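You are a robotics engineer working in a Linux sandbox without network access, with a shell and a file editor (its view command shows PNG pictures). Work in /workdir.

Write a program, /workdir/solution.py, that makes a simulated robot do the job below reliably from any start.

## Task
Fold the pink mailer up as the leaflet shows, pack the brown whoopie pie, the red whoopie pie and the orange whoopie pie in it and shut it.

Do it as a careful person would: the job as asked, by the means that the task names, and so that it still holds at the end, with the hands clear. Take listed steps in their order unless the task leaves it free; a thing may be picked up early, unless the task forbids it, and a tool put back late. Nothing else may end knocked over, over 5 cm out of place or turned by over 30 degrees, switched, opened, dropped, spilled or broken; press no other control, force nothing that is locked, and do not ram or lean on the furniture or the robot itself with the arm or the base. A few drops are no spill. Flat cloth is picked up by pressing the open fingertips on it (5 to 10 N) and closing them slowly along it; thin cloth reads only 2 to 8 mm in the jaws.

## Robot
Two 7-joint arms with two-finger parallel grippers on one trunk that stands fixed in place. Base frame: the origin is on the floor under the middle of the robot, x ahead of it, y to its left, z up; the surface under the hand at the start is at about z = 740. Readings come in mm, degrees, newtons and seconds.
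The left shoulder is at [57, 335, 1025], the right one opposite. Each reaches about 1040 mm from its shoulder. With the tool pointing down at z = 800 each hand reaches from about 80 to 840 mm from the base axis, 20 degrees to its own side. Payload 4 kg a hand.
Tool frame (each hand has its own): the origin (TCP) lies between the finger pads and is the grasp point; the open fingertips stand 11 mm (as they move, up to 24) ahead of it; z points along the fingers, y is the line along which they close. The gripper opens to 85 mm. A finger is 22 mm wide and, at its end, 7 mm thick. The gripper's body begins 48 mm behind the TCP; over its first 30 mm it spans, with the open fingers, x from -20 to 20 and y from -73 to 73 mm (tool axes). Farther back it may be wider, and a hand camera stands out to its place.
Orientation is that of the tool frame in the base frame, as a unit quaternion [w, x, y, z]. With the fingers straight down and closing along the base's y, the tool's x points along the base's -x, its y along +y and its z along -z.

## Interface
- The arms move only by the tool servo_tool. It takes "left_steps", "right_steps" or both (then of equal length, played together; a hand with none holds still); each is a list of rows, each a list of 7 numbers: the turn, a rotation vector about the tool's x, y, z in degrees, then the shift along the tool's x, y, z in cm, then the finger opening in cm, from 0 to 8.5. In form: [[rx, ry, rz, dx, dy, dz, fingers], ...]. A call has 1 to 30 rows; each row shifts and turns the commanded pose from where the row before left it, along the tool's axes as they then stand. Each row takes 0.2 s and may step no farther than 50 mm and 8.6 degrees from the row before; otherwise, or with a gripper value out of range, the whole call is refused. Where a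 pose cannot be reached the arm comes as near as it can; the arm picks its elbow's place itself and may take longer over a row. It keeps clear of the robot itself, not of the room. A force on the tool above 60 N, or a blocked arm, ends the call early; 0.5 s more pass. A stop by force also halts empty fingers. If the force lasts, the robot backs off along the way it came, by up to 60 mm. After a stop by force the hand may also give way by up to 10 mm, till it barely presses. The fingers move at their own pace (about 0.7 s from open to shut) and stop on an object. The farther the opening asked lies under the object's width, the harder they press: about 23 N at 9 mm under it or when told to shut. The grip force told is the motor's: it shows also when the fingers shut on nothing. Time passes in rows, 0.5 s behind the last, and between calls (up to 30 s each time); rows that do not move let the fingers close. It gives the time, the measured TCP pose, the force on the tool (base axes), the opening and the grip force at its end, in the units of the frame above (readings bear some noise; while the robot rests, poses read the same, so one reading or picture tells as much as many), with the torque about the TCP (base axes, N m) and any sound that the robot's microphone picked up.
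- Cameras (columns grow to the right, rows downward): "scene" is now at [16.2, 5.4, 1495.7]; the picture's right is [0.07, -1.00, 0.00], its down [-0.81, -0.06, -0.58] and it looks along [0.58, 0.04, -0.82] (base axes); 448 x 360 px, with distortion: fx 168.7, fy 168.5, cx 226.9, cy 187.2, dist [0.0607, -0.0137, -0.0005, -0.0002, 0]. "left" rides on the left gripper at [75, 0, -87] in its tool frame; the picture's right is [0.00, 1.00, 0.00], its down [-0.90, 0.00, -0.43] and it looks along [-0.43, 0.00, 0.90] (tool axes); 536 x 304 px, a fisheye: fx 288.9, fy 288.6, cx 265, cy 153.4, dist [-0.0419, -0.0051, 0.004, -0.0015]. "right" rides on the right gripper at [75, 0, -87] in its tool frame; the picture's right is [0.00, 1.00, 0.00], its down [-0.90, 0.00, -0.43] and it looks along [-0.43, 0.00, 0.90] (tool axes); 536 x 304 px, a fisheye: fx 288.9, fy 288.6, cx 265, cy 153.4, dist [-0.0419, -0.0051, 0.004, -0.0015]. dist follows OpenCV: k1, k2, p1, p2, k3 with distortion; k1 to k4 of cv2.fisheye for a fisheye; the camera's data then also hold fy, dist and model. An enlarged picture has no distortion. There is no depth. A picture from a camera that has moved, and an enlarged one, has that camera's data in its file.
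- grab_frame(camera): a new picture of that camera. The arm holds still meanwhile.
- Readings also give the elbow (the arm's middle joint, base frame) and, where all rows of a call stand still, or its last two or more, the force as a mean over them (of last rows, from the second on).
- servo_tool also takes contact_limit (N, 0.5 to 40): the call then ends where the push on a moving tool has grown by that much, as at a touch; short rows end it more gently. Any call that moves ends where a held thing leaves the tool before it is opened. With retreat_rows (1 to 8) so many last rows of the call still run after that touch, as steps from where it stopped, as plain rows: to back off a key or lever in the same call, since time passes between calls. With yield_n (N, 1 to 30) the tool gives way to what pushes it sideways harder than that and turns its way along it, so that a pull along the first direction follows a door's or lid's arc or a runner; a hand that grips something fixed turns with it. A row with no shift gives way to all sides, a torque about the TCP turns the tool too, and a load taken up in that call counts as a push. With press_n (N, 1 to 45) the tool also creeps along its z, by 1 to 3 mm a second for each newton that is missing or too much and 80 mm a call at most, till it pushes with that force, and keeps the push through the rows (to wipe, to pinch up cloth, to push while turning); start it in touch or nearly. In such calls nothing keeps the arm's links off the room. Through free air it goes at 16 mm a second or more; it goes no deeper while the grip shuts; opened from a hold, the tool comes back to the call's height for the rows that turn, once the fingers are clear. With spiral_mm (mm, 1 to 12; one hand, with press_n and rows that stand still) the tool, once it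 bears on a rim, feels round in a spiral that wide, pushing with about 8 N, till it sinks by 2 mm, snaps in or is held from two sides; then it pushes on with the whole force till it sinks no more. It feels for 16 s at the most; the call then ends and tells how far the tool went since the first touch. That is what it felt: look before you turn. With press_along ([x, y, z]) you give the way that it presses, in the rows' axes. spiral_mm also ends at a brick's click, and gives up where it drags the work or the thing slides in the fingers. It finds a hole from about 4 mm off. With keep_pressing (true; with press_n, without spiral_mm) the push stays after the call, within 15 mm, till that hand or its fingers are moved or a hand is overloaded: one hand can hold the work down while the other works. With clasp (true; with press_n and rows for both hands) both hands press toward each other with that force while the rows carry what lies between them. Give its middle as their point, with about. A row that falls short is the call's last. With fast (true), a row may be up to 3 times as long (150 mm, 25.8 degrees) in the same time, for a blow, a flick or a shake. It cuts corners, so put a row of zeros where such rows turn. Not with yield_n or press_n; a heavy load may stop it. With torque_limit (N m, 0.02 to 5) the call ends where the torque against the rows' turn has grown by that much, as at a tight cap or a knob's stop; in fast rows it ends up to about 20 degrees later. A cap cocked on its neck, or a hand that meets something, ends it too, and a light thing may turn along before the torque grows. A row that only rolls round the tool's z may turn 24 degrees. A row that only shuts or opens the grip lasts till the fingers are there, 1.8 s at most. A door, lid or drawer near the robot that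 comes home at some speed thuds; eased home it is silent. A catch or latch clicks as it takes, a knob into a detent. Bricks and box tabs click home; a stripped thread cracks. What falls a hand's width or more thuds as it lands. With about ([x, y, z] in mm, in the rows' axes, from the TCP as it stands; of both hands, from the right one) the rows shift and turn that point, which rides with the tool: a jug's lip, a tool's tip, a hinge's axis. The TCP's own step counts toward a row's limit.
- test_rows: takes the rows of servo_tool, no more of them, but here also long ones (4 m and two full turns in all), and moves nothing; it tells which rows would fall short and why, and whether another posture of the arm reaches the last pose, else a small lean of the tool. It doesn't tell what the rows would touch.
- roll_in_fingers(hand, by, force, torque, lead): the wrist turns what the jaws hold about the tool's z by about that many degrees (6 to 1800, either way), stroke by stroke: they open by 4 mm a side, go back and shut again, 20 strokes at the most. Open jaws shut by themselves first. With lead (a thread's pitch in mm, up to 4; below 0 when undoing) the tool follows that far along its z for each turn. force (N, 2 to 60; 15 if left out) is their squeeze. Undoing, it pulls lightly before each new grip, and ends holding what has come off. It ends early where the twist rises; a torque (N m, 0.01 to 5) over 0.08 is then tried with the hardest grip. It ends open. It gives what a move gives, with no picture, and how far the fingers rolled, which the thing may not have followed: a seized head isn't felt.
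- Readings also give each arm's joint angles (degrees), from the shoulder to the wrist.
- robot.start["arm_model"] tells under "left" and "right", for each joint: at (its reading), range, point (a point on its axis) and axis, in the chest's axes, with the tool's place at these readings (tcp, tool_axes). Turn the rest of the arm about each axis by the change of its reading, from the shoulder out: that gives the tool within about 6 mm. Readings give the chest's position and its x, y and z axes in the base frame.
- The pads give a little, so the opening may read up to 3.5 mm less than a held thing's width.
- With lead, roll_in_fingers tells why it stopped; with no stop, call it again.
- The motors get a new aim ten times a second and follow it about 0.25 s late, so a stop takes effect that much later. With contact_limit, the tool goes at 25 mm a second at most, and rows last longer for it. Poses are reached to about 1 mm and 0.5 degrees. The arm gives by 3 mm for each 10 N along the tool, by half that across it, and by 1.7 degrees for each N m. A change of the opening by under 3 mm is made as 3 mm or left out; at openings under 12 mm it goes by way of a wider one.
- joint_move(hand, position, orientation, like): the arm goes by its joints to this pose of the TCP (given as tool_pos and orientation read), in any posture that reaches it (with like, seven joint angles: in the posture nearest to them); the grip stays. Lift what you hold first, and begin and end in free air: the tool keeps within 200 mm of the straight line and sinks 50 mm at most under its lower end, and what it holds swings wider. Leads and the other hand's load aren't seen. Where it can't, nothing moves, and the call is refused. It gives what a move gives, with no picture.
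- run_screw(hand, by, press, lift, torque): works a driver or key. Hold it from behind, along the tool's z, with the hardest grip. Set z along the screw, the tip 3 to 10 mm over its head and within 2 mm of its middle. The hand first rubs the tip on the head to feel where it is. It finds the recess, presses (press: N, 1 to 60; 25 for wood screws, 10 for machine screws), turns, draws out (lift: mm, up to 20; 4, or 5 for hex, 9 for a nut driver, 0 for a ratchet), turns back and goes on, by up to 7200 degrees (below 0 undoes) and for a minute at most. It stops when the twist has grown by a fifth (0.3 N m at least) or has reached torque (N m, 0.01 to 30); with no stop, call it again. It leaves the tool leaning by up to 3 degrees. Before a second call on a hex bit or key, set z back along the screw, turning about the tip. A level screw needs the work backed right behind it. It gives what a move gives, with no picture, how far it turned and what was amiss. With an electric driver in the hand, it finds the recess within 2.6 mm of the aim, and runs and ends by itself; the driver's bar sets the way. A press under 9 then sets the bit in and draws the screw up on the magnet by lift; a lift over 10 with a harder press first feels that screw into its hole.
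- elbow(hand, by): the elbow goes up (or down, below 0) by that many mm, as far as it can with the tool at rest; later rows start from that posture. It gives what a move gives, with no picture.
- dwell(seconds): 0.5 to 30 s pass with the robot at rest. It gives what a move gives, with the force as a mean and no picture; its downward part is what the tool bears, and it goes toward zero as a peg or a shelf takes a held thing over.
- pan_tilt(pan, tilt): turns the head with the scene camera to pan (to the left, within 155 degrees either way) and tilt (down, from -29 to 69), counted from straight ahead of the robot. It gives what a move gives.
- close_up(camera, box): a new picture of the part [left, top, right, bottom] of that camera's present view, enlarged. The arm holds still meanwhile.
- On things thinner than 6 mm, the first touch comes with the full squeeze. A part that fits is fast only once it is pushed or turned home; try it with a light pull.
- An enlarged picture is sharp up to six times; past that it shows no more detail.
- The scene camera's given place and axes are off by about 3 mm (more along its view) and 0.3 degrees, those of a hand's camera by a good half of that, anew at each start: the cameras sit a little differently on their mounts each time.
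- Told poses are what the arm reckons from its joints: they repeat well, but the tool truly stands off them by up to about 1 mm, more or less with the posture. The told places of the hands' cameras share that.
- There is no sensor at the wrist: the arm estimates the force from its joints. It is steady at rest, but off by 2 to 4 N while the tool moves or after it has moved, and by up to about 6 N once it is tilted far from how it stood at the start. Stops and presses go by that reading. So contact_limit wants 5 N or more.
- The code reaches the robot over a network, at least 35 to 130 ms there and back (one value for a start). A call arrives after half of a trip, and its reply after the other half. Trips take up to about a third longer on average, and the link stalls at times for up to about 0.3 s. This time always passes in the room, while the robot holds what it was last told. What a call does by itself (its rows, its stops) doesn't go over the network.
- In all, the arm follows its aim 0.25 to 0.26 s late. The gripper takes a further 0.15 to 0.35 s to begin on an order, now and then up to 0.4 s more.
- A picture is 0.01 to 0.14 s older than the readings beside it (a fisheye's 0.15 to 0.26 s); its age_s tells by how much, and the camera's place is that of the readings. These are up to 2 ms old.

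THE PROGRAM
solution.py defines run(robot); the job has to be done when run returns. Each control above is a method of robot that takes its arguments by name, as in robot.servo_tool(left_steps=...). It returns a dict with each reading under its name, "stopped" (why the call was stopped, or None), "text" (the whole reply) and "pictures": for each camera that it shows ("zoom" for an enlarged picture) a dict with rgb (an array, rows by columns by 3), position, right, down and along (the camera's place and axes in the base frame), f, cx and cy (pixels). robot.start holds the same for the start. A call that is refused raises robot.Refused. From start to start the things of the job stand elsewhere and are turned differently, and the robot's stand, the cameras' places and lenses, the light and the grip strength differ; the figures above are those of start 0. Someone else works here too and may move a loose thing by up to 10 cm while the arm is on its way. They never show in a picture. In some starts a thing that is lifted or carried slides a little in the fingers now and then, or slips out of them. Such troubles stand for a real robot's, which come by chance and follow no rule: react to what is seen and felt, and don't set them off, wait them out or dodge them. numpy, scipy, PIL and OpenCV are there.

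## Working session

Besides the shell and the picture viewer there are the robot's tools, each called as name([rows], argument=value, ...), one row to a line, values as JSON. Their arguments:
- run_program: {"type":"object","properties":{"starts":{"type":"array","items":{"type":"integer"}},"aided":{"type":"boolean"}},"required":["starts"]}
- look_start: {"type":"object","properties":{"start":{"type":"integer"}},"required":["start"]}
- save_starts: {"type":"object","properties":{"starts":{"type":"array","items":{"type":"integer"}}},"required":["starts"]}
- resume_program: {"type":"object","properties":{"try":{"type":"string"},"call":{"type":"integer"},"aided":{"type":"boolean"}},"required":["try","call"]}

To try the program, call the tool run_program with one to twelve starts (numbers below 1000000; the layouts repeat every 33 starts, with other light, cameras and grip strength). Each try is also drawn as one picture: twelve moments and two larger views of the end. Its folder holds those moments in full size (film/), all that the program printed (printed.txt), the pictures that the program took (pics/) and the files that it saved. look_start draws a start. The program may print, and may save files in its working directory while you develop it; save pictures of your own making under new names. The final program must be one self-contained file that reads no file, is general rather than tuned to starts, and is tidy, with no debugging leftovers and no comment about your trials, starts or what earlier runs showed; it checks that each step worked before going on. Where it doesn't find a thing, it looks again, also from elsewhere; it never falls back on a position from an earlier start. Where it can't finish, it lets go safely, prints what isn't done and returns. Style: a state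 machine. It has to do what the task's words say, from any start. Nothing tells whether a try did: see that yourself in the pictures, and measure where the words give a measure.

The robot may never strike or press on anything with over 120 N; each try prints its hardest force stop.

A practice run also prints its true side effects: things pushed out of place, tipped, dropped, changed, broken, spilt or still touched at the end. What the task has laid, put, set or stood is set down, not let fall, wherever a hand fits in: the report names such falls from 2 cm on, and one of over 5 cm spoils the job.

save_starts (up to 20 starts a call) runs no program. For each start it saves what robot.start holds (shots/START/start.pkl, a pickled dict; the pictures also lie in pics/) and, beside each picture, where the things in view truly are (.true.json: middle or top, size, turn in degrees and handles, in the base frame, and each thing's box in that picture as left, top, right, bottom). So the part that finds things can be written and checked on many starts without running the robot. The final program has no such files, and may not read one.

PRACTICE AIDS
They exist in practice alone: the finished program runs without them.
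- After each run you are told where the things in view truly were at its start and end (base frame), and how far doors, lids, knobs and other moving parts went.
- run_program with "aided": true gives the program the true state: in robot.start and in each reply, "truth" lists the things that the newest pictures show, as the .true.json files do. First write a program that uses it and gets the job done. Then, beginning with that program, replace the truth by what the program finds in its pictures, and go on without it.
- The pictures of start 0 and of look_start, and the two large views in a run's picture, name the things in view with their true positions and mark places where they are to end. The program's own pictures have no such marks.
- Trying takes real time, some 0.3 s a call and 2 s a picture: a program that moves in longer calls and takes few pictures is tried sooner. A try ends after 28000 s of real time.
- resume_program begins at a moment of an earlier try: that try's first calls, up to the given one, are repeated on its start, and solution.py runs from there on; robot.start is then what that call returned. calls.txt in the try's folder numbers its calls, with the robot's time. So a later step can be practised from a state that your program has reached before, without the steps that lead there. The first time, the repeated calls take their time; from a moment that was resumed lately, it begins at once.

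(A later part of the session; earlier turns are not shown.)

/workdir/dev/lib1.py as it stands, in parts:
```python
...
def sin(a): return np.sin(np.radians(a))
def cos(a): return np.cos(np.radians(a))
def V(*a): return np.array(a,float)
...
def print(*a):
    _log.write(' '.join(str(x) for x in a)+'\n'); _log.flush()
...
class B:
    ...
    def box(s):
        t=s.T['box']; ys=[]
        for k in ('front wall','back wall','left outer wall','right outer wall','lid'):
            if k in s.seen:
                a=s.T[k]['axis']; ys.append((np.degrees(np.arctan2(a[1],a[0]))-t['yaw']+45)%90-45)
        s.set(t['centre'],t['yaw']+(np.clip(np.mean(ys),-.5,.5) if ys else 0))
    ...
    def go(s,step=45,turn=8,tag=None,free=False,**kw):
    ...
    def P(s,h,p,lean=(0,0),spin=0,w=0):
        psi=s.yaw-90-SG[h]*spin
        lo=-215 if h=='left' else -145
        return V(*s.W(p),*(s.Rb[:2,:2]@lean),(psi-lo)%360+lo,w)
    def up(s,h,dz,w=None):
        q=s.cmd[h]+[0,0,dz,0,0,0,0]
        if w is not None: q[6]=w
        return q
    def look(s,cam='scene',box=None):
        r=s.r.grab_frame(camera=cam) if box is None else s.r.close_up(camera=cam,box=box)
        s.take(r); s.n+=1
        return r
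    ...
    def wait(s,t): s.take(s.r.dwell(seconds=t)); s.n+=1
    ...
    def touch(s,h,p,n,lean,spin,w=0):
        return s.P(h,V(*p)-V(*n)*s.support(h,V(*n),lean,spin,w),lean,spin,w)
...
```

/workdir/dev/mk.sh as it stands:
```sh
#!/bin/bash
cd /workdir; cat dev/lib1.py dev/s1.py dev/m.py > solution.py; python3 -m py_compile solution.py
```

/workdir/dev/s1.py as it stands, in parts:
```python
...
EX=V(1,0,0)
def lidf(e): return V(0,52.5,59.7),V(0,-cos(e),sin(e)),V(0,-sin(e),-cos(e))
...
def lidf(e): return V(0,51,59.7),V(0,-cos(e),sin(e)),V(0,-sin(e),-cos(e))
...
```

```bash
cd /workdir; cat dev/clear.py; cat dev/mont.py; cat dev/log.sh; ls runs | tail -8; ls runs/051_start17 runs/051_start17/pics; dev/log.sh
```

```text
import numpy as np, cv2
from scipy.spatial.transform import Rotation as Rot
from scipy.spatial import cKDTree
def V(*a): return np.array(a,float)
def tip(w): return np.sqrt(57.5**2-(w/2-5.7)**2)-33.2
def rz(a): return Rot.from_euler('z',a,degrees=True).as_matrix()
def swing(l): return Rot.from_rotvec([-l[1],l[0],0],degrees=True).as_matrix()
def sin(a): return np.sin(np.radians(a))
def cos(a): return np.cos(np.radians(a))
def rect(x0,x1,y0,y1): return [(x0,y0),(x1,y0),(x1,y1),(x0,y1)]
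PAN={'base':(None,None,None,rect(-103.3,103.3,-51.5,51.5)),
 'F':('base',(0,-51.5),(0,-1),rect(-100,100,-109.3,-51.5)),
 'B':('base',(0,51.5),(0,1),rect(-100,100,51.5,109.7)),
 'Lid':('B',(0,109.7),(0,1),rect(-93,93,109.7,209)),
 'Tuck':('Lid',(0,209),(0,1),[(-87.5,209),(87.5,209),(87.5,243),(82,255),(70,260.5),(-70,260.5),(-82,255),(-87.5,243)])}
for n,g in (('R',1),('L',-1)):
    m=lambda P:[(g*x,y) for x,y in P]
    PAN[n+'o']=('base',(g*103.3,0),(g,0),m(rect(103.3,161.3,-53,53)))
    PAN[n+'t']=(n+'o',(g*161.3,0),(g,0),m(rect(161.3,168,-49,49)))
    PAN[n+'i']=(n+'t',(g*168,0),(g,0),m([(168,-49),(224.7,-46),(224.7,-9),(227,-9),(227,9),(224.7,9),(224.7,46),(168,49)]))
    for e,p,s in (('fe','F',-1),('be','B',1)):
        PAN[n+e]=(p,(g*100,0),(g,0),m([(100,s*55),(147.5,s*55),(147.5,s*92),(122,s*107.5),(100,s*107.5)]))
    PAN[n+'w']=('Lid',(g*92,0),(g,0),m([(92,112),(110,116),(126,126),(137,140),(141,153),(141,185),(92,203)]))
def poses(A):
    T={}
    for k,(par,p,d,_) in PAN.items():
        if par is None: T[k]=(np.eye(3),np.zeros(3)); continue
        R=Rot.from_rotvec(V(d[1],-d[0],0)*A.get(k,0),degrees=True).as_matrix(); c=V(*p,1.5); R0,t0=T[par]
        T[k]=(R0@R,R0@(c-R@c)+t0)
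    return T
def boxpts(lo,hi,s=2.5):
    ax=[np.linspace(a,b,max(2,int(abs(b-a)/s)+1)) for a,b in zip(lo,hi)]
    G=np.stack(np.meshgrid(*ax,indexing='ij'),-1); m=np.ones(G.shape[:3],bool); m[1:-1,1:-1,1:-1]=False
    return G[m]
def link(a,b,r,hx):
    a,b=V(*a),V(*b); L=np.linalg.norm(b-a); u=(b-a)/L; n=V(-u[1],u[0]); P=boxpts((-hx,-r*.7,-r),(hx,L+r*.7,r),3)
    return np.c_[P[:,0],a+P[:,1:2]*u+P[:,2:3]*n]
_h={}
def hand(w):
    if w in _h: return _h[w]
    t=tip(w); o={}; a=np.arcsin((w/2-5.7)/57.5)-np.arcsin(-5.7/57.5)
    d=V(25,20); kn=V(30.6,-81)+V(d[0]*np.cos(a)+d[1]*np.sin(a),-d[0]*np.sin(a)+d[1]*np.cos(a))
    for s,n in ((1,'+'),(-1,'-')):
        f=V(1,s,1)
        o['pad'+n]=np.r_[boxpts((-11,w/2,t-37),(11,w/2+6.5,t),2),boxpts((-7.5,w/2+6,t-37),(7.5,w/2+13,t-5),2)]*f
        o['foll'+n]=link((w/2+7,t-43),(w/2+25,t-47),6,13.5)*f
        o['coup'+n]=np.r_[link((w/2+25,t-47),kn,6,8),link(kn,(30.6,-81),6,6)]*f
        o['knuck'+n]=link((w/2+7,t-43),(12.7,t-43-(t+33.2)),6,19.5)*f
    th=np.linspace(0,2*np.pi,60); 
    o['body']=np.r_[boxpts((-12,-43,-101),(12,43,-68),4),np.concatenate([np.c_[r*np.cos(th),r*np.sin(th),np.full(60,z)] for r,z in [(15,-101),(27,-101)]+[(38,z) for z in range(-101,-330,-6)]])]
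    o['side']=boxpts((-53,-16,-119),(-29,16,-83),3)
    o['cam']=boxpts((-13,-14,-26),(13,14,0),3)@Rot.from_euler('y',-25.5,degrees=True).as_matrix().T+V(75,0,-87)
    o['white']=boxpts((37,-48,-166),(82,48,-141),4)
    _h[w]=o; return o
def place(h,p,lean=(0,0),spin=0,w=0):
    R=swing(lean)@rz(-90-(1 if h=='right' else -1)*spin)@np.diag([1.,-1,-1]); t=V(*p)-R[:,2]*tip(w)
    return {k:v@R.T+t for k,v in hand(w).items()}
def pdist(P,poly):
    poly=np.array(poly,float); a=poly; e=np.roll(poly,-1,0)-a; D=P[:,None,:2]-a
    u=np.clip((D*e).sum(-1)/(e*e).sum(-1),0,1); d=np.linalg.norm(D-u[...,None]*e,axis=-1).min(1)
    y=P[:,1:2]; c=((a[:,1]>y)!=(a[:,1]+e[:,1]>y))&(P[:,:1]<a[:,0]+(y-a[:,1])*e[:,0]/(e[:,1]+1e-12))
    d=np.where(c.sum(1)%2==1,0,d); z=abs(P[:,2]-1.5)-1.5
    return np.where(d>0,np.hypot(d,np.maximum(z,0)),z)
def clear(H,A,lim=8,other=None,table=True):
    T=poses(A); out=[]; names=np.concatenate([[k]*len(v) for k,v in H.items()]); P=np.concatenate(list(H.values()))
    for k,(R,t) in T.items():
        Q=(P-t)@R; m=abs(Q[:,2])<lim+4
        if m.any():
            d=pdist(Q[m],PAN[k][3]); i=d.argmin()
            if d[i]<lim:
                out.append('%s:%s'%(k,','.join('%s %.1f'%(n,d[names[m]==n].min()) for n in sorted(set(names[m][d<lim])))))
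    if table and P[:,2].min()<lim: out.append('table:%s %.1f'%(names[P[:,2].argmin()],P[:,2].min()))
    if other:
        d,_=cKDTree(np.concatenate(list(other.values()))).query(P); out.append('hands:%s %.0f'%(names[d.argmin()],d.min()))
    return ' | '.join(out)
def draw(Hs,A,s=1.4,extra=()):
    T=poses(A); ims=[]
    for ax,org in (((0,1),(230,250)),((0,2),(230,330)),((1,2),(230,330))):
        im=np.full((int(400*s),int(460*s),3),255,np.uint8); f=lambda P:np.c_[(P[:,ax[0]]+org[0])*s,(org[1]-P[:,ax[1]])*s].round().astype(np.int32)
        for H,col in zip(Hs,((120,120,255),(60,170,60),(200,200,0))):
            for v in H.values(): 
                o=im.copy(); cv2.fillConvexPoly(o,cv2.convexHull(f(v)),col); im=cv2.addWeighted(im,.6,o,.4,0)
        for k,(R,t) in T.items():
            P=np.array(PAN[k][3],float); cv2.polylines(im,[f(np.c_[P,np.full(len(P),1.5)]@R.T+t)],True,(200,0,100),1,cv2.LINE_AA)
        for P in extra: cv2.polylines(im,[cv2.convexHull(f(P))],True,(120,60,0),1,cv2.LINE_AA)
        ims.append(im)
    return np.hstack(ims)
def save(ims):
    from PIL import Image
    Image.fromarray(np.vstack(ims)).save('/workdir/view/a.png')
def mind(H,A,skip=('base',)):
    T=poses(A); P=np.concatenate(list(H.values())); best=(30,'')
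    for k,(R,t) in T.items():
        if k in skip: continue
        Q=(P-t)@R; m=abs(Q[:,2])<25
        if m.any(): best=min(best,(float(pdist(Q[m][::2],PAN[k][3]).min()),k))
    return best
def handd(H,O): return float(cKDTree(np.concatenate(list(O.values()))[::3]).query(np.concatenate(list(H.values()))[::3])[0].min())
import sys,glob,numpy as np,cv2
from PIL import Image
# mont.py run cols pattern... -> view/a.png
def last(): return sorted(glob.glob('runs/*/'),key=lambda s:int(s.split('/')[1].split('_')[0]))[-1]
if __name__=='__main__':
    d=last() if sys.argv[1]=='-' else glob.glob(f'runs/{int(sys.argv[1]):03d}_*/')[0]
    cols=int(sys.argv[2]); fs=[]
    for p in sys.argv[3:]: fs+=sorted(glob.glob(d+'pics/'+p+'.png')) or sorted(glob.glob(d+p+'.png'))
    ims=[np.array(Image.open(f).convert('RGB')) for f in fs]
    h=max(i.shape[0] for i in ims); w=max(i.shape[1] for i in ims)
    rows=(len(ims)+cols-1)//cols
    M=np.zeros((rows*h,cols*w,3),np.uint8)
    for k,(i,f) in enumerate(zip(ims,fs)):
        i=i.copy(); cv2.putText(i,f.split('/')[-1][:-4],(3,14),0,0.5,(255,255,0),1)
        M[k//cols*h:k//cols*h+i.shape[0],k%cols*w:k%cols*w+i.shape[1]]=i
    if M.shape[1]>1500: M=cv2.resize(M,None,fx=1500/M.shape[1],fy=1500/M.shape[1],interpolation=cv2.INTER_AREA)
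    Image.fromarray(M).save('view/a.png'); print(d,len(fs),M.shape)
#!/bin/bash
cd /workdir; d=$(ls -d runs/*/ | sort -V | tail -${1:-1} | head -1); echo $d; cut -c1-${2:-220} $d/log.txt; tail -5 $d/printed.txt
044_start17
045_start17
046_start17
047_start17
048_start17
049_start17
050_start17
051_start17
runs/051_start17:
calls.txt
film
film.png
log.txt
pics
printed.txt
solution.py

runs/051_start17/pics:
364_zoom.json
364_zoom.png
365_scene.json
365_scene.png
371_scene.json
371_scene.png
372_zoom.json
372_zoom.png
376_zoom.json
376_zoom.png
379_zoom.json
379_zoom.png
381_zoom.json
381_zoom.png
385_zoom.json
385_zoom.png
391_zoom.json
391_zoom.png
393_zoom.json
393_zoom.png
395_zoom.json
395_zoom.png
398_zoom.json
398_zoom.png
400_zoom.json
400_zoom.png
402_zoom.json
402_zoom.png
404_zoom.json
404_zoom.png
408_zoom.json
408_zoom.png
411_zoom.json
411_zoom.png
runs/051_start17/
[ 509. -181.  740.] -90.57293869768347
6 hold l t590 tip [-55.8 -50.1  67.4] err [ 0.2  1.2 -1.3] F [-3.8 -2.8 25.2] w 0.0 16.6 q7 56.9 
8      box [509.0, -181.0, 741.0] -91.0 0 B=91 F=91 Li=93 Lw=94 Lo=90 Lt=86 Lid=-18 Rfe=90 Rw=93 Rt=92 Tuck=61
11 50 r t597 tip [ 10.3  17.  118.2] err [0.3 0.7 1.5] F [-1.1  1.5  3.2] w 0.0 16.6 q7 -43.6 
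12     50 box [509.0, -182.0, 741.0] -91.0 0 B=91 F=91 Lfe=90 Li=93 Lw=103 Lo=90 Lt=86 Lid=37 Rw=93 Rt=92 Tuck=61
15     let box [486.0, -164.0, 741.0] -102.0 0 B=91 Lfe=89 Li=93 Lw=94 Lo=90 Lt=87 Lid=17 Ri=87 Rw=93 Rt=92 Tuck=61
16 10 r t602 tip [ 10.1 -11.1  73.9] err [ 0.1  0.3 -0.3] F [0.3 1.5 1.1] w 0.0 22.4 q7 -47.9 
17     10 box [448.0, -154.0, 741.0] -111.0 0 B=91 Lfe=90 Li=93 Lw=94 Lo=90 Lt=87 Lid=14 Ri=87 Rw=93 Rt=92 Tuck=61
21     rest box [448.0, -154.0, 741.0] -111.0 0 B=91 F=91 Li=93 Lw=94 Lo=90 Lt=87 Lid=14 Ri=87 Rw=93 Rt=92 Tuck=61
24 stop r t620 tip [-0.6 62.1 50.5] err [-0.6  0.1  0.5] F [-0.2  1.6 -0.2] w 85.1 0.0 q7 -56.9 
25 108 l t623 tip [ -0.1 -47.6  93.1] err [-0.1 -0.2 -0.6] F [ 1.9 -1.1  3.4] w 0.0 21.6 q7 88.2 
26     108 box [447.0, -153.0, 741.0] -111.0 0 B=91 F=91 Li=93 Lw=94 Lo=90 Lt=87 Lid=14 Ri=87 Rw=93 Rt=92 Tuck=61
27 in l t624 tip [  0.3 -53.3  66.3] err [ 0.2  0.4 -0.4] F [1.4 1.4 2.4] w 0.0 21.6 q7 82.9 
28     in box [447.0, -153.0, 741.0] -111.0 0 B=91 F=91 Li=93 Lw=94 Lt=87 Lid=14 Rfe=89 Ri=87 Rw=93 Rt=92 Tuck=61
30     let box [447.0, -153.0, 741.0] -111.0 0 B=91 F=91 Li=93 Lw=94 Lo=90 Lt=87 Lid=14 Ri=87 Rw=93 Rt=92 Tuck=61
32 e10 l t631 tip [ -0.7 -31.5  79.9] err [-0.7  0.2  0. ] F [1.2 1.2 1.7] w 0.0 21.9 q7 118.8 
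33     press box [447.0, -153.0, 741.0] -111.0 0 B=90 F=91 Lfe=89 Li=93 Lw=94 Lo=90 Lt=86 Lid=8 Rw=93 Rt=92 Tuck=60
34 e3 l t632 tip [ -0.6 -33.6  68.2] err [-0.6  0.  -0.1] F [1.7 0.9 4. ] w 0.0 22.2 q7 117.9 
35     press box [447.0, -153.0, 741.0] -111.0 0 B=90 F=91 Lfe=89 Li=93 Lw=94 Lo=90 Lt=86 Lid=9 Rw=93 Rt=92 Tuck=65
36 e0 l t633 tip [ -0.1 -34.2  63.2] err [-0.1 -0.2 -0.1] F [1.6 0.5 3.3] w 0.0 21.8 q7 117.7 
37     press box [447.0, -153.0, 741.0] -111.0 0 B=90 F=91 Lfe=89 Li=93 Lw=94 Lt=86 Lid=12 Rfe=89 Rw=93 Rt=92 Tuck=65
38 e-2 l t634 tip [  0.1 -33.4  60.2] err [0.  0.6 0.2] F [0.2 0.2 3.5] w 0.0 21.3 q7 117.5 
39     press box [447.0, -153.0, 741.0] -111.0 0 B=90 F=91 Lfe=89 Li=93 Lw=94 Lt=86 Lid=13 Rfe=89 Rw=93 Rt=92 Tuck=68
43     off box [447.0, -153.0, 741.0] -111.0 0 B=90 Lfe=89 Li=93 Lw=94 Lo=90 Lt=86 Lid=13 Ri=87 Rw=93 Rt=92 Tuck=61
45     later box [447.0, -153.0, 741.0] -111.0 0 B=90 Lfe=89 Li=93 Lw=94 Lo=90 Lt=86 Lid=13 Ri=87 Rw=93 Rt=92 Tuck=61
```

View /workdir/start0/pics/000_scene.png

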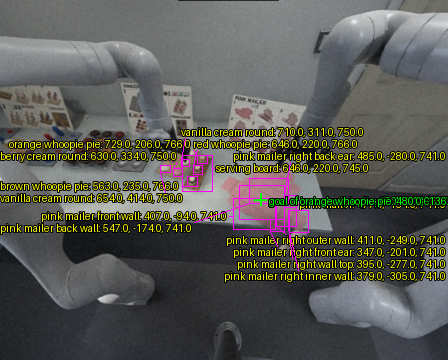

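```bash
cd /workdir; python3 dev/mont.py 51 3 364_zoom 372_zoom 376_zoom 379_zoom 381_zoom 411_zoom; cat runs/051_start17/printed.txt | head -40
```

```text
runs/051_start17/ 6 (716, 1344, 3)
```

View /workdir/view/a.png

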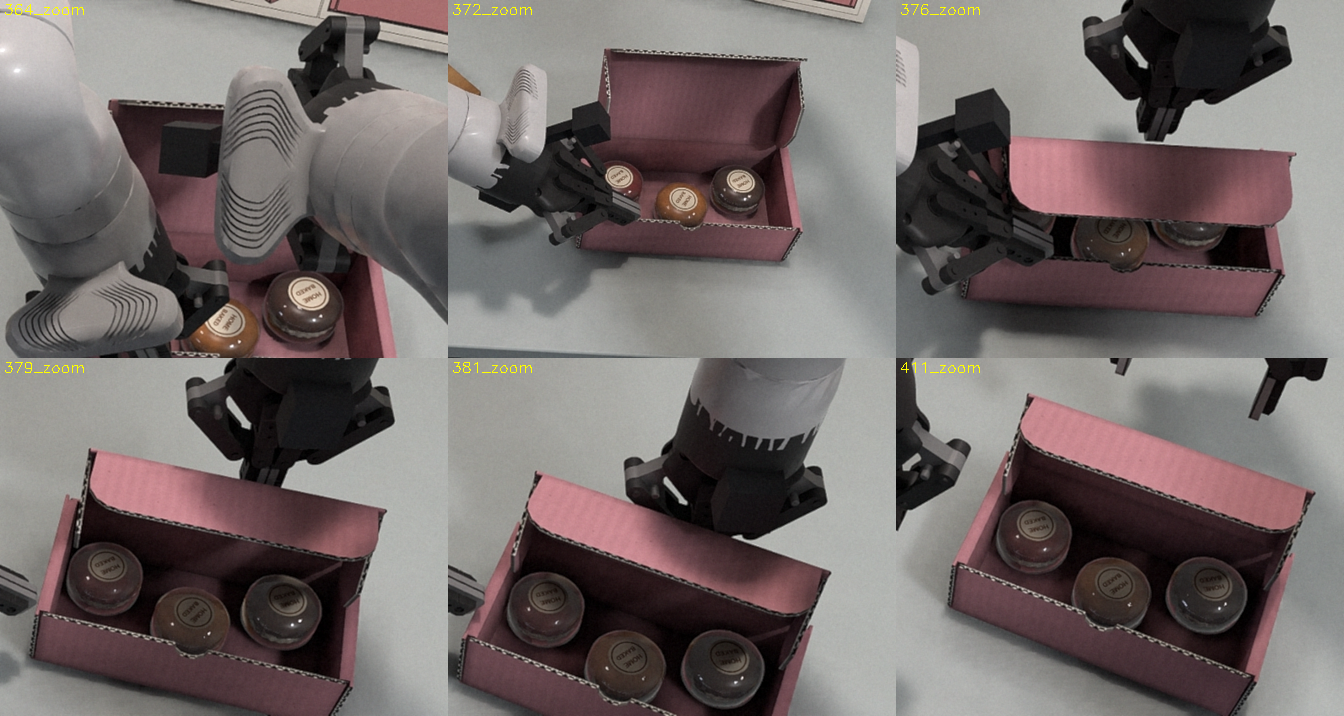

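```bash
cd /workdir; cat >> dev/s1.py <<'EOF'
def shut3(b,X=-10):
    see=lambda t:b.see(t,(0,0,80),150)
    def at(e,f,gap=0,s=33):
        o,d,_=lidf(e); _,t,k=lidf(e-f); l=(0,np.interp(e-f,(-80,-10,50),(-40,-15,0)))
        return b.touch(L,o+X*EX+99.3*d+s*t-(1.5+gap)*k,k,l,90)
    st=lambda y,z:b.P(R,[X,y,z],(0,12),180,85)
    b.go(left=[at(108,61,15)+[0,0,40,0,0,0,0]],free=True); b.go(left=[at(108,61,12)],step=15)
    b.go(left=[at(e,f) for e,f in ((108,61),(95,63),(82,66),(70,69),(58,74))],step=8,tag='58'); see('58')
    b.go(right=[st(100,150)],free=True); b.go(right=[st(75,50)]); b.go(right=[st(63.5,50)],step=4,tag='stop'); see('stop')
    b.go(left=[at(48,88),at(42,98)],step=5,tag='98'); see('98')
    b.go(left=[at(38,105),at(35,113)],step=4,tag='113'); see('113')
    b.go(left=[at(29,113),at(23,111)],step=4,tag='in'); see('in'); b.wait(3)
    b.go(left=[at(22,104,3),at(22,104,25)],step=4,free=True); see('let')
    def top(e,u,gap=0):
        o,d,n=lidf(e); return b.touch(L,o+u*d-(1.5+gap)*n,n,(-10,-5),90)
    b.go(left=[b.up(L,60),top(25,85,15)],right=[st(85,50),st(100,130)],free=True)
    for e in (10,3,0,-2,-4): b.go(left=[top(e,85)],step=4,tag='e%d'%e); see('press')
    b.wait(8)
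    b.go(left=[b.up(L,20)],step=4,free=True); b.go(left=[b.up(L,60)+[0,150,0,0,0,0,0]]); see('off'); b.wait(20); see('later')
EOF
cat > dev/m.py <<'EOF'
def main(b):
    b.look(); b.box(); print(b.c,b.yaw)
    b.go(right=[b.up(R,30),b.P(R,[200,110,200],(10,0),180)],left=[b.up(L,30)],free=True)
    b.go(left=[b.P(L,[-120,-80,220],(-10,-5),60)],free=True); b.see(); b.box()
    shut3(b)
EOF
dev/mk.sh
```

```text
(no output)
```

resume_program(try="047_start17", call=310, aided=true)

```text
start 17: the program ran to its end; ended at 587 s after 6 calls; force stops 0; side effects: none; picture: runs/052_start17/film.png
truly, at the start (base frame, mm): pink mailer middle [457.0, -144.0, 741.0], turned -88.0 degrees; brown whoopie pie middle [658.0, 90.0, 766.0], turned 121.0 degrees; pink mailer inside top [461.0, -144.0, 743.0], turned -88.0 degrees; red whoopie pie middle [599.0, 150.0, 766.0], turned 135.0 degrees; orange whoopie pie middle [540.0, 209.0, 766.0], turned 149.0 degrees; berry cream round middle [670.0, 328.0, 750.0], turned 90.0 degrees; pink mailer right outer wall middle [461.0, -277.0, 741.0], turned to -0.0 degrees (shut 90.0, open 0.0); pink mailer right back ear middle [539.0, -265.0, 741.0], turned to 0.0 degrees (shut 90.0, open 0.0); pink mailer right wall top middle [461.0, -309.0, 741.0], turned to -0.0 degrees (shut 90.0, open 0.0); serving board middle [599.0, 150.0, 745.0], turned 135.0 degrees; vanilla cream round middle [671.0, 412.0, 750.0], turned 90.0 degrees; pink mailer back wall middle [538.0, -142.0, 741.0], turned to -0.0 degrees (shut 90.0, open 0.0); pink mailer right inner wall middle [462.0, -341.0, 741.0], turned to -0.0 degrees (shut 90.0, open 0.0); pink mailer right front ear middle [381.0, -269.0, 741.0], turned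 to -0.0 degrees (shut 90.0, open 0.0); pink mailer right lid wing middle [620.0, -253.0, 741.0], turned to 0.0 degrees (shut 90.0, open 0.0); pink mailer front wall middle [377.0, -147.0, 741.0], turned to 0.0 degrees (shut 90.0, open 0.0)
truly, at the end (base frame, mm): pink mailer middle [509.0, -181.0, 741.0], turned -91.0 degrees; brown whoopie pie middle [528.0, -242.0, 759.0], turned 122.0 degrees; pink mailer inside top [513.0, -181.0, 743.0], turned -91.0 degrees; red whoopie pie middle [526.0, -117.0, 759.0], turned 130.0 degrees; orange whoopie pie middle [502.0, -181.0, 759.0], turned 147.0 degrees; pink mailer tuck flap middle [571.0, -182.0, 913.0], turned to 61.2 degrees (shut 90.0, open 0.0); pink mailer lid middle [575.0, -182.0, 847.0], turned to -17.9 degrees (shut 90.0, open 0.0); pink mailer left lid wing middle [556.0, -91.0, 854.0], turned to 93.8 degrees (shut 90.0, open 0.0); pink mailer right lid wing middle [553.0, -272.0, 854.0], turned to 93.0 degrees (shut 90.0, open 0.0); pink mailer left wall top middle [511.0, -81.0, 800.0], turned to 86.5 degrees (shut 90.0, open 0.0); pink mailer right wall top middle [508.0, -281.0, 799.0], turned to 92.2 degrees (shut 90.0, open 0.0); pink mailer back wall middle [560.0, -182.0, 771.0], turned to 90.7 degrees (shut 90.0, open 0.0); pink mailer left inner wall middle [510.0, -85.0, 772.0], turned to 92.7 degrees (shut 90.0, open 0.0); pink mailer left outer wall middle [511.0, -77.0, 771.0], turned to 89.5 degrees (shut 90.0, open 0.0); pink mailer right outer wall middle [508.0, -285.0, 771.0], turned to 89.5 degrees (shut 90.0, open 0.0); pink mailer right inner wall middle [508.0, -277.0, 771.0], turned to 87.0 degrees (shut 90.0, open 0.0)
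truly, parts that move: pink mailer right outer wall turns from 90 (shut) to 0 (open) degrees: -0 at the start, -0 to 89.5 on the way, 89.5 at the end; pink mailer right back ear turns from 90 (shut) to 0 (open) degrees: 0 at the start, 0 to 0 on the way, 0 at the end; pink mailer right wall top turns from 90 (shut) to 0 (open) degrees: -0 at the start, -0 to 92.2 on the way, 92.2 at the end; pink mailer back wall turns from 90 (shut) to 0 (open) degrees: -0 at the start, -0 to 90.8 on the way, 90.7 at the end; pink mailer right inner wall turns from 90 (shut) to 0 (open) degrees: -0 at the start, -0 to 87 on the way, 87 at the end; pink mailer right front ear turns from 90 (shut) to 0 (open) degrees: -0 at the start, -0 to 89.4 on the way, 89.4 at the end; pink mailer right lid wing turns from 90 (shut) to 0 (open) degrees: 0 at the start, 0 to 93 on the way, 93 at the end; pink mailer front wall turns from 90 (shut) to 0 (open) degrees: 0 at the start, 0 to 89.8 on the way, 89.8 at the end
```

```bash
cd /workdir; dev/log.sh 1 400
```

```text
runs/052_start17/
[ 509. -181.  740.] -90.57293869768347
5      box [509.0, -181.0, 741.0] -91.0 0 Lfe=89 Li=93 Lw=94 Lo=90 Lt=86 Lid=-18 Ri=87 Rw=93 Ro=90 Rt=92 Tuck=61
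   TEXT ['left hand out of reach, approached as far as the arm can: row 6 (row 6: joint 4 at its end (1 is at the shoulder); short by 34.0 mm and 5.0 degrees)']
[43.1, 66.8, -32.1, 4.0, 31.1, 107.4, 50.3] [-33.1, 47.3, -48.9, 65.3, 23.9, 79.2, -9.5]
ABORT
```

```bash
cd /workdir; sed -i 's/l=(0,np.interp(e-f,(-80,-10,50),(-40,-15,0)))/l=(np.interp(e-f,(-80,-10),(0,-15)),np.interp(e-f,(-80,-10,50),(-40,-15,-12)))/' dev/s1.py; dev/mk.sh
```

```text
(no output)
```

resume_program(try="047_start17", call=310, aided=true)

```text
start 17: the program ran to its end; ended at 655 s after 39 calls; force stops 0; side effects: none; picture: runs/053_start17/film.png
truly, at the start (base frame, mm): pink mailer middle [457.0, -144.0, 741.0], turned -88.0 degrees; brown whoopie pie middle [658.0, 90.0, 766.0], turned 121.0 degrees; pink mailer inside top [461.0, -144.0, 743.0], turned -88.0 degrees; red whoopie pie middle [599.0, 150.0, 766.0], turned 135.0 degrees; orange whoopie pie middle [540.0, 209.0, 766.0], turned 149.0 degrees; berry cream round middle [670.0, 328.0, 750.0], turned 90.0 degrees; pink mailer right outer wall middle [461.0, -277.0, 741.0], turned to -0.0 degrees (shut 90.0, open 0.0); pink mailer right back ear middle [539.0, -265.0, 741.0], turned to 0.0 degrees (shut 90.0, open 0.0); pink mailer right wall top middle [461.0, -309.0, 741.0], turned to -0.0 degrees (shut 90.0, open 0.0); serving board middle [599.0, 150.0, 745.0], turned 135.0 degrees; vanilla cream round middle [671.0, 412.0, 750.0], turned 90.0 degrees; pink mailer back wall middle [538.0, -142.0, 741.0], turned to -0.0 degrees (shut 90.0, open 0.0); pink mailer right inner wall middle [462.0, -341.0, 741.0], turned to -0.0 degrees (shut 90.0, open 0.0); pink mailer right front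 ear middle [381.0, -269.0, 741.0], turned to -0.0 degrees (shut 90.0, open 0.0); pink mailer right lid wing middle [620.0, -253.0, 741.0], turned to 0.0 degrees (shut 90.0, open 0.0); pink mailer front wall middle [377.0, -147.0, 741.0], turned to 0.0 degrees (shut 90.0, open 0.0)
truly, at the end (base frame, mm): pink mailer middle [538.0, -180.0, 741.0], turned -95.0 degrees; brown whoopie pie middle [551.0, -243.0, 759.0], turned 117.0 degrees; pink mailer inside top [542.0, -181.0, 743.0], turned -95.0 degrees; red whoopie pie middle [560.0, -118.0, 759.0], turned 124.0 degrees; orange whoopie pie middle [530.0, -180.0, 759.0], turned 142.0 degrees; pink mailer lid middle [575.0, -184.0, 847.0], turned to 16.1 degrees (shut 90.0, open 0.0); pink mailer tuck flap middle [536.0, -180.0, 900.0], turned to 62.3 degrees (shut 90.0, open 0.0); pink mailer left lid wing middle [563.0, -92.0, 842.0], turned to 93.7 degrees (shut 90.0, open 0.0); pink mailer back wall middle [589.0, -185.0, 771.0], turned to 90.4 degrees (shut 90.0, open 0.0); pink mailer right lid wing middle [546.0, -272.0, 842.0], turned to 93.0 degrees (shut 90.0, open 0.0); pink mailer left wall top middle [547.0, -81.0, 800.0], turned to 86.4 degrees (shut 90.0, open 0.0); pink mailer left front ear middle [518.0, -78.0, 769.0], turned to 89.4 degrees (shut 90.0, open 0.0); pink mailer left inner wall middle [547.0, -84.0, 772.0], turned to 92.9 degrees (shut 90.0, open 0.0); pink mailer left outer wall middle [547.0, -77.0, 771.0], turned to 89.5 degrees (shut 90.0, open 0.0); pink mailer right wall top middle [529.0, -280.0, 799.0], turned to 92.0 degrees (shut 90.0, open 0.0); pink mailer front wall middle [487.0, -176.0, 770.0], turned to 89.9 degrees (shut 90.0, open 0.0)
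truly, parts that move: pink mailer right outer wall turns from 90 (shut) to 0 (open) degrees: -0 at the start, -0 to 89.5 on the way, 89.5 at the end; pink mailer right back ear turns from 90 (shut) to 0 (open) degrees: 0 at the start, 0 to 0 on the way, 0 at the end; pink mailer right wall top turns from 90 (shut) to 0 (open) degrees: -0 at the start, -0 to 92.2 on the way, 92 at the end; pink mailer back wall turns from 90 (shut) to 0 (open) degrees: -0 at the start, -0 to 91.3 on the way, 90.4 at the end; pink mailer right inner wall turns from 90 (shut) to 0 (open) degrees: -0 at the start, -0 to 87.2 on the way, 87.2 at the end; pink mailer right front ear turns from 90 (shut) to 0 (open) degrees: -0 at the start, -0 to 89.4 on the way, 89.4 at the end; pink mailer right lid wing turns from 90 (shut) to 0 (open) degrees: 0 at the start, 0 to 93 on the way, 93 at the end; pink mailer front wall turns from 90 (shut) to 0 (open) degrees: 0 at the start, 0 to 89.9 on the way, 89.9 at the end
```

```bash
cd /workdir; dev/log.sh 1 300; python3 dev/mont.py - 4 '*zoom'
```

```text
runs/053_start17/
[ 509. -181.  740.] -90.57293869768347
5      box [509.0, -181.0, 741.0] -91.0 0 Lfe=89 Li=93 Lw=94 Lo=90 Lt=86 Lid=-18 Ri=87 Rw=93 Ro=90 Rt=92 Tuck=61
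8 58 l t593 tip [ -9.4 -34.7 139.4] err [ 0.6 -0.2  0.6] F [2.1 0.1 4.8] w 0.0 16.8 q7 10.8 
9     58 box [509.0, -181.0, 741.0] -91.0 0 B=91 F=90 Lfe=89 Li=93 Lw=94 Lo=90 Lt=86 Lid=26 Rw=93 Rt=92 Tuck=81
12 stop r t599 tip [-10.9  63.6  49.2] err [-0.9  0.1 -0.8] F [ 0.6  0.7 -0.2] w 85.1 0.1 q7 -37.0 
13     stop box [509.0, -181.0, 741.0] -91.0 0 B=91 F=90 Li=93 Lw=94 Lo=90 Lt=86 Lid=25 Ri=87 Rw=93 Rt=92 Tuck=82
14 98 l t601 tip [ -8.7 -46.  103.5] err [ 1.3 -0.7  1.9] F [ 2.5 -0.6  4.6] w 0.0 22.2 q7 -12.3 
15     98 box [509.0, -181.0, 741.0] -91.0 0 B=91 F=90 Li=93 Lw=94 Lo=90 Lt=86 Lid=39 Ri=87 Rw=93 Rt=92 Tuck=99
16 113 l t603 tip [ -9.8 -42.9  85.5] err [ 0.3 -0.1 -0.1] F [ 1.7 -2.1  1.5] w 0.0 21.7 q7 -22.2 
17     113 box [510.0, -181.0, 741.0] -91.0 0 B=91 F=90 Li=93 Lw=94 Lo=90 Lt=86 Lid=14 Ri=87 Rw=93 Rt=92 Tuck=62
18 in l t605 tip [ -9.3 -49.5  65.3] err [ 0.6 -0.1 -0.5] F [1.  0.7 2.8] w 0.0 21.7 q7 -26.7 
19     in box [510.0, -181.0, 741.0] -91.0 0 B=91 F=90 Li=93 Lw=94 Lo=90 Lt=86 Lid=14 Rfe=89 Ri=87 Rw=93 Tuck=62
22     let box [510.0, -181.0, 741.0] -91.0 0 B=91 F=90 Li=93 Lw=94 Lo=90 Lt=86 Lid=14 Ri=87 Rw=93 Rt=92 Tuck=62
24 e10 l t616 tip [ -0.4 -31.5  80.2] err [-0.5  0.4  0.7] F [-0.1 -1.1  4.8] w 0.0 21.7 q7 23.4 
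25     press box [535.0, -182.0, 741.0] -94.0 0 B=90 F=90 Lfe=89 Li=93 Lw=94 Lt=86 Lid=27 Rfe=89 Rw=93 Rt=92 Tuck=95
26 e3 l t618 tip [  0.4 -33.2  69.1] err [0.3 0.4 0.7] F [ 1.  -1.1  4.7] w 0.0 21.9 q7 22.8 
27     press box [535.0, -183.0, 741.0] -94.0 0 B=90 F=90 Lfe=89 Li=93 Lw=94 Lt=86 Lid=31 Rfe=89 Rw=93 Rt=92 Tuck=101
28 e0 l t619 tip [  0.3 -33.9  65.3] err [0.2 0.  1.7] F [-0.5 -1.1  5.2] w 0.0 22.1 q7 22.7 
29     press box [535.0, -183.0, 741.0] -94.0 0 B=90 F=90 Lfe=89 Li=93 Lw=94 Lt=86 Lid=33 Rfe=89 Rw=93 Rt=92 Tuck=103
30 e-2 l t620 tip [  0.4 -34.1  62.2] err [ 0.3 -0.1  1.8] F [ 0.5 -0.6  6.6] w 0.0 22.3 q7 22.6 
31     press box [535.0, -183.0, 741.0] -94.0 0 B=90 F=90 Lfe=89 Li=93 Lw=94 Lt=86 Lid=34 Rfe=89 Rw=93 Rt=92 Tuck=105
32 e-4 l t621 tip [  0.4 -33.6  59. ] err [0.3 0.4 1.8] F [ 1.8 -1.5  4. ] w 0.0 21.8 q7 22.6 
33     press box [535.0, -183.0, 741.0] -94.0 0 B=90 F=90 Lfe=89 Li=93 Lw=94 Lt=86 Lid=35 Rfe=89 Rw=93 Rt=92 Tuck=107
37     off box [538.0, -180.0, 741.0] -95.0 0 B=90 F=90 Lfe=89 Li=93 Lw=94 Lo=90 Lt=86 Lid=16 Rw=93 Rt=92 Tuck=62
39     later box [538.0, -180.0, 741.0] -95.0 0 B=90 F=90 Lfe=89 Li=93 Lw=94 Lo=90 Lt=86 Lid=16 Rw=93 Rt=92 Tuck=62
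runs/053_start17/ 15 (1199, 1500, 3)
```

```bash
cd /workdir; cat >> dev/s1.py <<'EOF'
def shut3(b,X=-10):
    see=lambda t:b.see(t,(0,0,80),150)
    def lean(e,f): return (np.interp(e-f,(-30,30),(0,-15)),np.interp(e-f,(-10,50),(-5,-12)))
    def pre(e,f,s,gap=0):
        o,d,_=lidf(e); _,t,k=lidf(e-f); p=o+X*EX+99.3*d+s*t-(1.5+gap)*k
        if e-f>lean(e,f)[1]: return b.touch(L,p,k,lean(e,f),0)
        return b.P(L,p+[0,0,gap],lean(e,f),0)
    def at(e,f,gap=0,s=28):
        o,d,_=lidf(e); _,t,k=lidf(e-f); l=(0,np.interp(e-f,(-80,-10),(-40,-20)))
        return b.touch(L,o+X*EX+99.3*d+s*t-(1.5+gap)*k,k,l,0)+[0,0,0,0,0,0,0]
    def at(e,f,gap=0,s=26):
        o,d,_=lidf(e); _,t,k=lidf(e-f); l=np.interp(e-f,(-80,-10),(35,5))
        return b.P(L,o+X*EX+99.3*d+s*t-(1.5+gap)*k+11*V(0,-cos(l),-sin(l)),(0,-l),0)
    st=lambda y,z:b.P(R,[X,y,z],(0,12),180,85)
    b.go(left=[pre(108,61,24,15)+[0,0,40,0,0,0,0]],free=True); b.go(left=[pre(108,61,24,12)],step=15)
    b.go(left=[pre(*w) for w in ((108,61,24),(95,65,20),(82,69,12),(70,70,5),(58,66,2))],step=8,tag='58'); see('58')
    b.go(left=[pre(e,62,0) for e in (45,33,21,9)],step=8,tag='9'); see('9'); b.wait(7)
    b.go(left=[pre(e,62,0) for e in (21,33,45,52)],step=10); see('rest'); b.box()
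    b.go(left=[at(42,62,25)],right=[st(100,150)],free=True); b.go(right=[st(75,50)]); b.go(right=[st(63.5,50)],step=4,tag='stop'); see('stop')
    b.go(left=[at(42,62,3),at(40,80),at(37,98)],step=5,tag='98'); see('98')
    b.go(left=[at(36,105),at(34,113)],step=4,tag='113'); see('113')
    b.go(left=[at(28,113),at(21,111)],step=4,tag='in'); see('in')
    b.go(left=[at(21,104,3),at(21,104,25)],step=4,free=True); see('let')
    def top(e,u,gap=0):
        o,d,n=lidf(e); return b.touch(L,o+u*d-(1.5+gap)*n,n,(-10,-5),0)
    b.go(left=[b.up(L,60),top(25,80,15)],right=[st(85,50),st(100,130)],free=True)
    for e in (10,3,0,-2,-4): b.go(left=[top(e,80)],step=4,tag='e%d'%e); see('press')
    b.wait(8)
    b.go(left=[b.up(L,20)],step=4,free=True); b.go(left=[b.up(L,60)+[0,150,0,0,0,0,0]]); see('off'); b.wait(20); see('later')
EOF
sed -i 's/(-10,-5),60)/(-10,-5),0)/' dev/m.py; dev/mk.sh
```

```text
(no output)
```

resume_program(try="047_start17", call=310, aided=true)

```text
start 17: the program ran to its end; ended at 663 s after 43 calls; force stops 0; side effects: none; picture: runs/054_start17/film.png
truly, at the start (base frame, mm): pink mailer middle [457.0, -144.0, 741.0], turned -88.0 degrees; brown whoopie pie middle [658.0, 90.0, 766.0], turned 121.0 degrees; pink mailer inside top [461.0, -144.0, 743.0], turned -88.0 degrees; red whoopie pie middle [599.0, 150.0, 766.0], turned 135.0 degrees; orange whoopie pie middle [540.0, 209.0, 766.0], turned 149.0 degrees; berry cream round middle [670.0, 328.0, 750.0], turned 90.0 degrees; pink mailer right outer wall middle [461.0, -277.0, 741.0], turned to -0.0 degrees (shut 90.0, open 0.0); pink mailer right back ear middle [539.0, -265.0, 741.0], turned to 0.0 degrees (shut 90.0, open 0.0); pink mailer right wall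 top middle [461.0, -309.0, 741.0], turned to -0.0 degrees (shut 90.0, open 0.0); serving board middle [599.0, 150.0, 745.0], turned 135.0 degrees; vanilla cream round middle [671.0, 412.0, 750.0], turned 90.0 degrees; pink mailer back wall middle [538.0, -142.0, 741.0], turned to -0.0 degrees (shut 90.0, open 0.0); pink mailer right inner wall middle [462.0, -341.0, 741.0], turned to -0.0 degrees (shut 90.0, open 0.0); pink mailer right front ear middle [381.0, -269.0, 741.0], turned to -0.0 degrees (shut 90.0, open 0.0); pink mailer right lid wing middle [620.0, -253.0, 741.0], turned to 0.0 degrees (shut 90.0, open 0.0); pink mailer front wall middle [377.0, -147.0, 741.0], turned to 0.0 degrees (shut 90.0, open 0.0)
truly, at the end (base frame, mm): pink mailer middle [555.0, -181.0, 741.0], turned -98.0 degrees; brown whoopie pie middle [563.0, -245.0, 759.0], turned 114.0 degrees; pink mailer inside top [559.0, -182.0, 743.0], turned -98.0 degrees; red whoopie pie middle [579.0, -119.0, 759.0], turned 122.0 degrees; orange whoopie pie middle [546.0, -180.0, 759.0], turned 139.0 degrees; pink mailer lid middle [585.0, -186.0, 844.0], turned to 27.0 degrees (shut 90.0, open 0.0); pink mailer tuck flap middle [538.0, -179.0, 893.0], turned to 54.7 degrees (shut 90.0, open 0.0); pink mailer left lid wing middle [579.0, -93.0, 835.0], turned to 93.7 degrees (shut 90.0, open 0.0); pink mailer back wall middle [606.0, -189.0, 771.0], turned to 89.2 degrees (shut 90.0, open 0.0); pink mailer left wall top middle [570.0, -82.0, 800.0], turned to 86.4 degrees (shut 90.0, open 0.0); pink mailer right lid wing middle [552.0, -273.0, 835.0], turned to 92.9 degrees (shut 90.0, open 0.0); pink mailer left front ear middle [541.0, -78.0, 769.0], turned to 89.4 degrees (shut 90.0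, open 0.0); pink mailer left outer wall middle [570.0, -79.0, 771.0], turned to 89.5 degrees (shut 90.0, open 0.0); pink mailer left inner wall middle [569.0, -86.0, 772.0], turned to 92.8 degrees (shut 90.0, open 0.0); pink mailer right wall top middle [540.0, -280.0, 799.0], turned to 92.1 degrees (shut 90.0, open 0.0); pink mailer front wall middle [504.0, -173.0, 770.0], turned to 89.8 degrees (shut 90.0, open 0.0)
truly, parts that move: pink mailer right outer wall turns from 90 (shut) to 0 (open) degrees: -0 at the start, -0 to 89.5 on the way, 89.5 at the end; pink mailer right back ear turns from 90 (shut) to 0 (open) degrees: 0 at the start, 0 to 0 on the way, 0 at the end; pink mailer right wall top turns from 90 (shut) to 0 (open) degrees: -0 at the start, -0 to 92.2 on the way, 92.1 at the end; pink mailer back wall turns from 90 (shut) to 0 (open) degrees: -0 at the start, -0 to 91.2 on the way, 89.2 at the end; pink mailer right inner wall turns from 90 (shut) to 0 (open) degrees: -0 at the start, -0 to 87.2 on the way, 87.2 at the end; pink mailer right front ear turns from 90 (shut) to 0 (open) degrees: -0 at the start, -0 to 89.4 on the way, 89.4 at the end; pink mailer right lid wing turns from 90 (shut) to 0 (open) degrees: 0 at the start, 0 to 93 on the way, 92.9 at the end; pink mailer front wall turns from 90 (shut) to 0 (open) degrees: 0 at the start, 0 to 89.9 on the way, 89.8 at the end
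```

```bash
cd /workdir; dev/log.sh 1 300; python3 dev/mont.py - 4 '*zoom'
```

```text
runs/054_start17/
[ 509. -181.  740.] -90.57293869768347
5      box [509.0, -181.0, 741.0] -91.0 0 Lfe=89 Li=93 Lw=94 Lo=90 Lt=86 Lid=-18 Ri=87 Rw=93 Ro=90 Rt=92 Tuck=61
8 58 l t591 tip [ -9.7  -4.  150.7] err [ 0.3 -0.4  5.6] F [-2.6 -1.6 10. ] w 0.0 16.6 q7 109.4 
9     58 box [509.0, -181.0, 741.0] -91.0 0 B=91 F=90 Lfe=89 Li=93 Lw=94 Lo=90 Lt=86 Lid=20 Rw=93 Rt=92 Tuck=82
10 9 l t594 tip [ -9.  -47.1  75.9] err [ 0.9  1.  -0.3] F [ 1.1 -0.5  3.6] w 0.0 21.9 q7 101.5 
11     9 box [535.0, -185.0, 741.0] -93.0 0 F=90 Lfe=89 Li=93 Lw=94 Lo=90 Lt=86 Lid=61 Rfe=89 Rw=93 Rt=92 Tuck=79
14     rest box [541.0, -185.0, 741.0] -94.0 0 B=91 F=90 Lfe=89 Li=93 Lw=94 Lo=90 Lt=86 Lid=35 Rw=93 Rt=92 Tuck=61
17 stop r t610 tip [-11.   63.   49.2] err [-1.  -0.5 -0.8] F [ 1.   0.2 -1. ] w 85.1 0.1 q7 -35.6 
18     stop box [541.0, -185.0, 741.0] -94.0 0 B=91 F=90 Li=93 Lw=94 Lo=90 Lt=86 Lid=35 Ri=87 Rw=93 Rt=92 Tuck=61
19 98 l t614 tip [ -9.9 -54.1  92.4] err [ 0.1 -2.1 -0.1] F [ 2.  -4.   3.7] w 0.0 17.4 q7 83.1 
20     98 box [541.0, -185.0, 741.0] -94.0 0 B=91 F=90 Lfe=89 Li=93 Lw=94 Lo=90 Lt=86 Lid=43 Rw=93 Rt=92 Tuck=100
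21 113 l t615 tip [ -9.6 -49.   84.7] err [ 0.3 -2.2  1. ] F [ 1.8 -3.7  4.7] w 0.0 16.9 q7 71.2 
22     113 box [541.0, -185.0, 741.0] -94.0 0 B=91 F=90 Lfe=89 Li=93 Lw=94 Lo=90 Lt=86 Lid=45 Rw=93 Rt=92 Tuck=109
23 in l t617 tip [ -9.3 -53.8  63.4] err [ 0.8 -1.6  0.5] F [ 1.1 -4.2  5.2] w 0.0 17.0 q7 68.1 
24     in box [541.0, -185.0, 741.0] -94.0 0 B=91 F=90 Lfe=89 Li=93 Lw=94 Lo=90 Lt=86 Lid=57 Rfe=89 Rw=93 Tuck=109
26     let box [541.0, -185.0, 741.0] -94.0 0 B=91 F=90 Lfe=89 Li=93 Lw=94 Lo=90 Lt=86 Lid=34 Rw=93 Rt=92 Tuck=63
28 e10 l t624 tip [ -0.2 -27.1  77.4] err [-0.2 -0.3 -1.5] F [ 1.  -0.   3.3] w 0.0 21.8 q7 111.6 
29     press box [544.0, -185.0, 748.0] -94.0 8 B=90 F=90 Lfe=89 Li=93 Lw=94 Lt=86 Lid=24 Rfe=89 Rw=93 Rt=92 Tuck=63
30 e3 l t626 tip [ -0.1 -29.3  67.5] err [-0.2 -0.6 -0.5] F [ 1.7 -0.6  0.7] w 0.0 22.0 q7 111.0 
31     press box [544.0, -185.0, 747.0] -94.0 7 B=89 F=90 Lfe=89 Li=93 Lw=94 Lt=86 Lid=24 Rfe=89 Rw=93 Rt=92 Tuck=62
32 e0 l t628 tip [ -0.5 -29.1  62.7] err [-0.6 -0.1 -0.5] F [ 0.6 -0.5  2.5] w 0.0 22.0 q7 110.8 
33     press box [544.0, -185.0, 747.0] -94.0 6 B=89 F=90 Lfe=89 Li=93 Lw=94 Lt=86 Lid=24 Rfe=89 Rw=93 Rt=92 Tuck=62
34 e-2 l t629 tip [ -0.5 -29.4  59.3] err [-0.5 -0.4 -0.8] F [ 1. -0.  3.] w 0.0 22.0 q7 110.7 
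35     press box [544.0, -185.0, 747.0] -94.0 6 B=89 F=90 Lfe=89 Li=93 Lw=94 Lt=86 Lid=24 Rfe=89 Rw=93 Rt=92 Tuck=62
36 e-4 l t630 tip [ -0.4 -29.6  57.1] err [-0.4 -0.6  0.2] F [ 0.5 -0.6  2.9] w 0.0 21.7 q7 110.5 
37     press box [545.0, -185.0, 746.0] -94.0 5 B=89 F=90 Lfe=89 Li=93 Lw=94 Lt=86 Lid=24 Rfe=89 Rw=93 Rt=92 Tuck=64
41     off box [555.0, -181.0, 741.0] -98.0 0 B=89 F=90 Lfe=89 Li=93 Lw=94 Lo=90 Lt=86 Lid=27 Rw=93 Rt=92 Tuck=55
43     later box [555.0, -181.0, 741.0] -98.0 0 B=89 F=90 Lfe=89 Li=93 Lw=94 Lo=90 Lt=86 Lid=27 Rw=93 Rt=92 Tuck=55
runs/054_start17/ 17 (1498, 1500, 3)
```

```bash
cd /workdir
cat >> dev/s1.py <<'EOF'
def preset(b,X=0):
    see=lambda t:b.see(t,(0,0,80),150)
    def top(e,gap=0):
        o,d,n=lidf(e); return b.touch(R,o+X*EX+np.interp(e,(9,45,110),(64,72,84))*d-(1.5+gap)*n,n,(0,0),180)
    st=lambda y,z:b.P(L,[X,y,z],(-8,-40),0,85)
    b.go(right=[top(111,22)+[0,0,50,0,0,0,0]],left=[st(-100,70)],free=True); b.go(right=[top(111,20)],left=[st(-75,25)])
    b.go(left=[st(-62,25)],step=4,tag='stop')
    b.go(right=[top(e) for e in range(110,34,-15)],step=8,tag='35'); see('35')
    b.go(left=[st(-110,30)],step=15,free=True); see('let')
    b.go(right=[top(e) for e in (22,9)],step=6,tag='9'); see('9'); b.wait(7)
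    b.go(right=[top(e) for e in (20,35,50,58)],step=10); b.go(right=[b.up(R,30)],free=True); see('rest'); b.box()
def tuck(b,X=0,f0=62):
    see=lambda t:b.see(t,(0,0,80),150)
    def at(e,f,gap=0,s=27):
        o,d,_=lidf(e); _,t,k=lidf(e-f); l=np.interp(e-f,(-80,0),(35,12))
        return b.P(L,o+X*EX+99.3*d+s*t-(1.5+gap)*k+11*V(0,-cos(l),-sin(l)),(0,-l),0)
    st=lambda y,z:b.P(R,[X,y,z],(0,12),180,85)
    b.go(left=[b.P(L,[X,-130,170],(0,-20),0),at(62,f0)],right=[st(100,150)],free=True); b.go(right=[st(75,50)]); b.go(right=[st(63.5,50)],step=4,tag='stop'); see('stop')
    b.go(left=[at(50,f0),at(39,f0),at(38,80),at(37,98)],step=5,tag='98'); see('98')
    b.go(left=[at(36,105),at(34,114)],step=4,tag='113'); see('113')
    b.go(left=[at(27,114),at(20,111)],step=4,tag='in'); see('in')
    b.go(left=[at(20,104,3),at(20,104,25)],step=4,free=True); see('let')
    def top(e,u,gap=0):
        o,d,n=lidf(e); return b.touch(L,o+u*d-(1.5+gap)*n,n,(-10,-5),0)
    b.go(left=[b.up(L,70),top(30,80,15)],right=[st(85,50),st(100,130)],free=True)
    for e in (10,3,0,-2,-4): b.go(left=[top(e,80)],step=4,tag='e%d'%e); see('press')
    b.wait(8)
    b.go(left=[b.up(L,20)],step=4,free=True); b.go(left=[b.up(L,60)+[0,150,0,0,0,0,0]]); see('off'); b.wait(20); see('later')
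EOF
cat > dev/m.py <<'EOF'
def main(b):
    b.look(); b.box(); print(b.c,b.yaw)
    b.go(right=[b.up(R,30),b.P(R,[60,110,220],(0,0),180)],left=[b.up(L,30)],free=True)
    b.go(left=[b.P(L,[-60,-100,110],(-10,-25),0)],free=True); b.see(); b.box()
    preset(b); tuck(b)
EOF
dev/mk.sh
```

```text
(no output)
```

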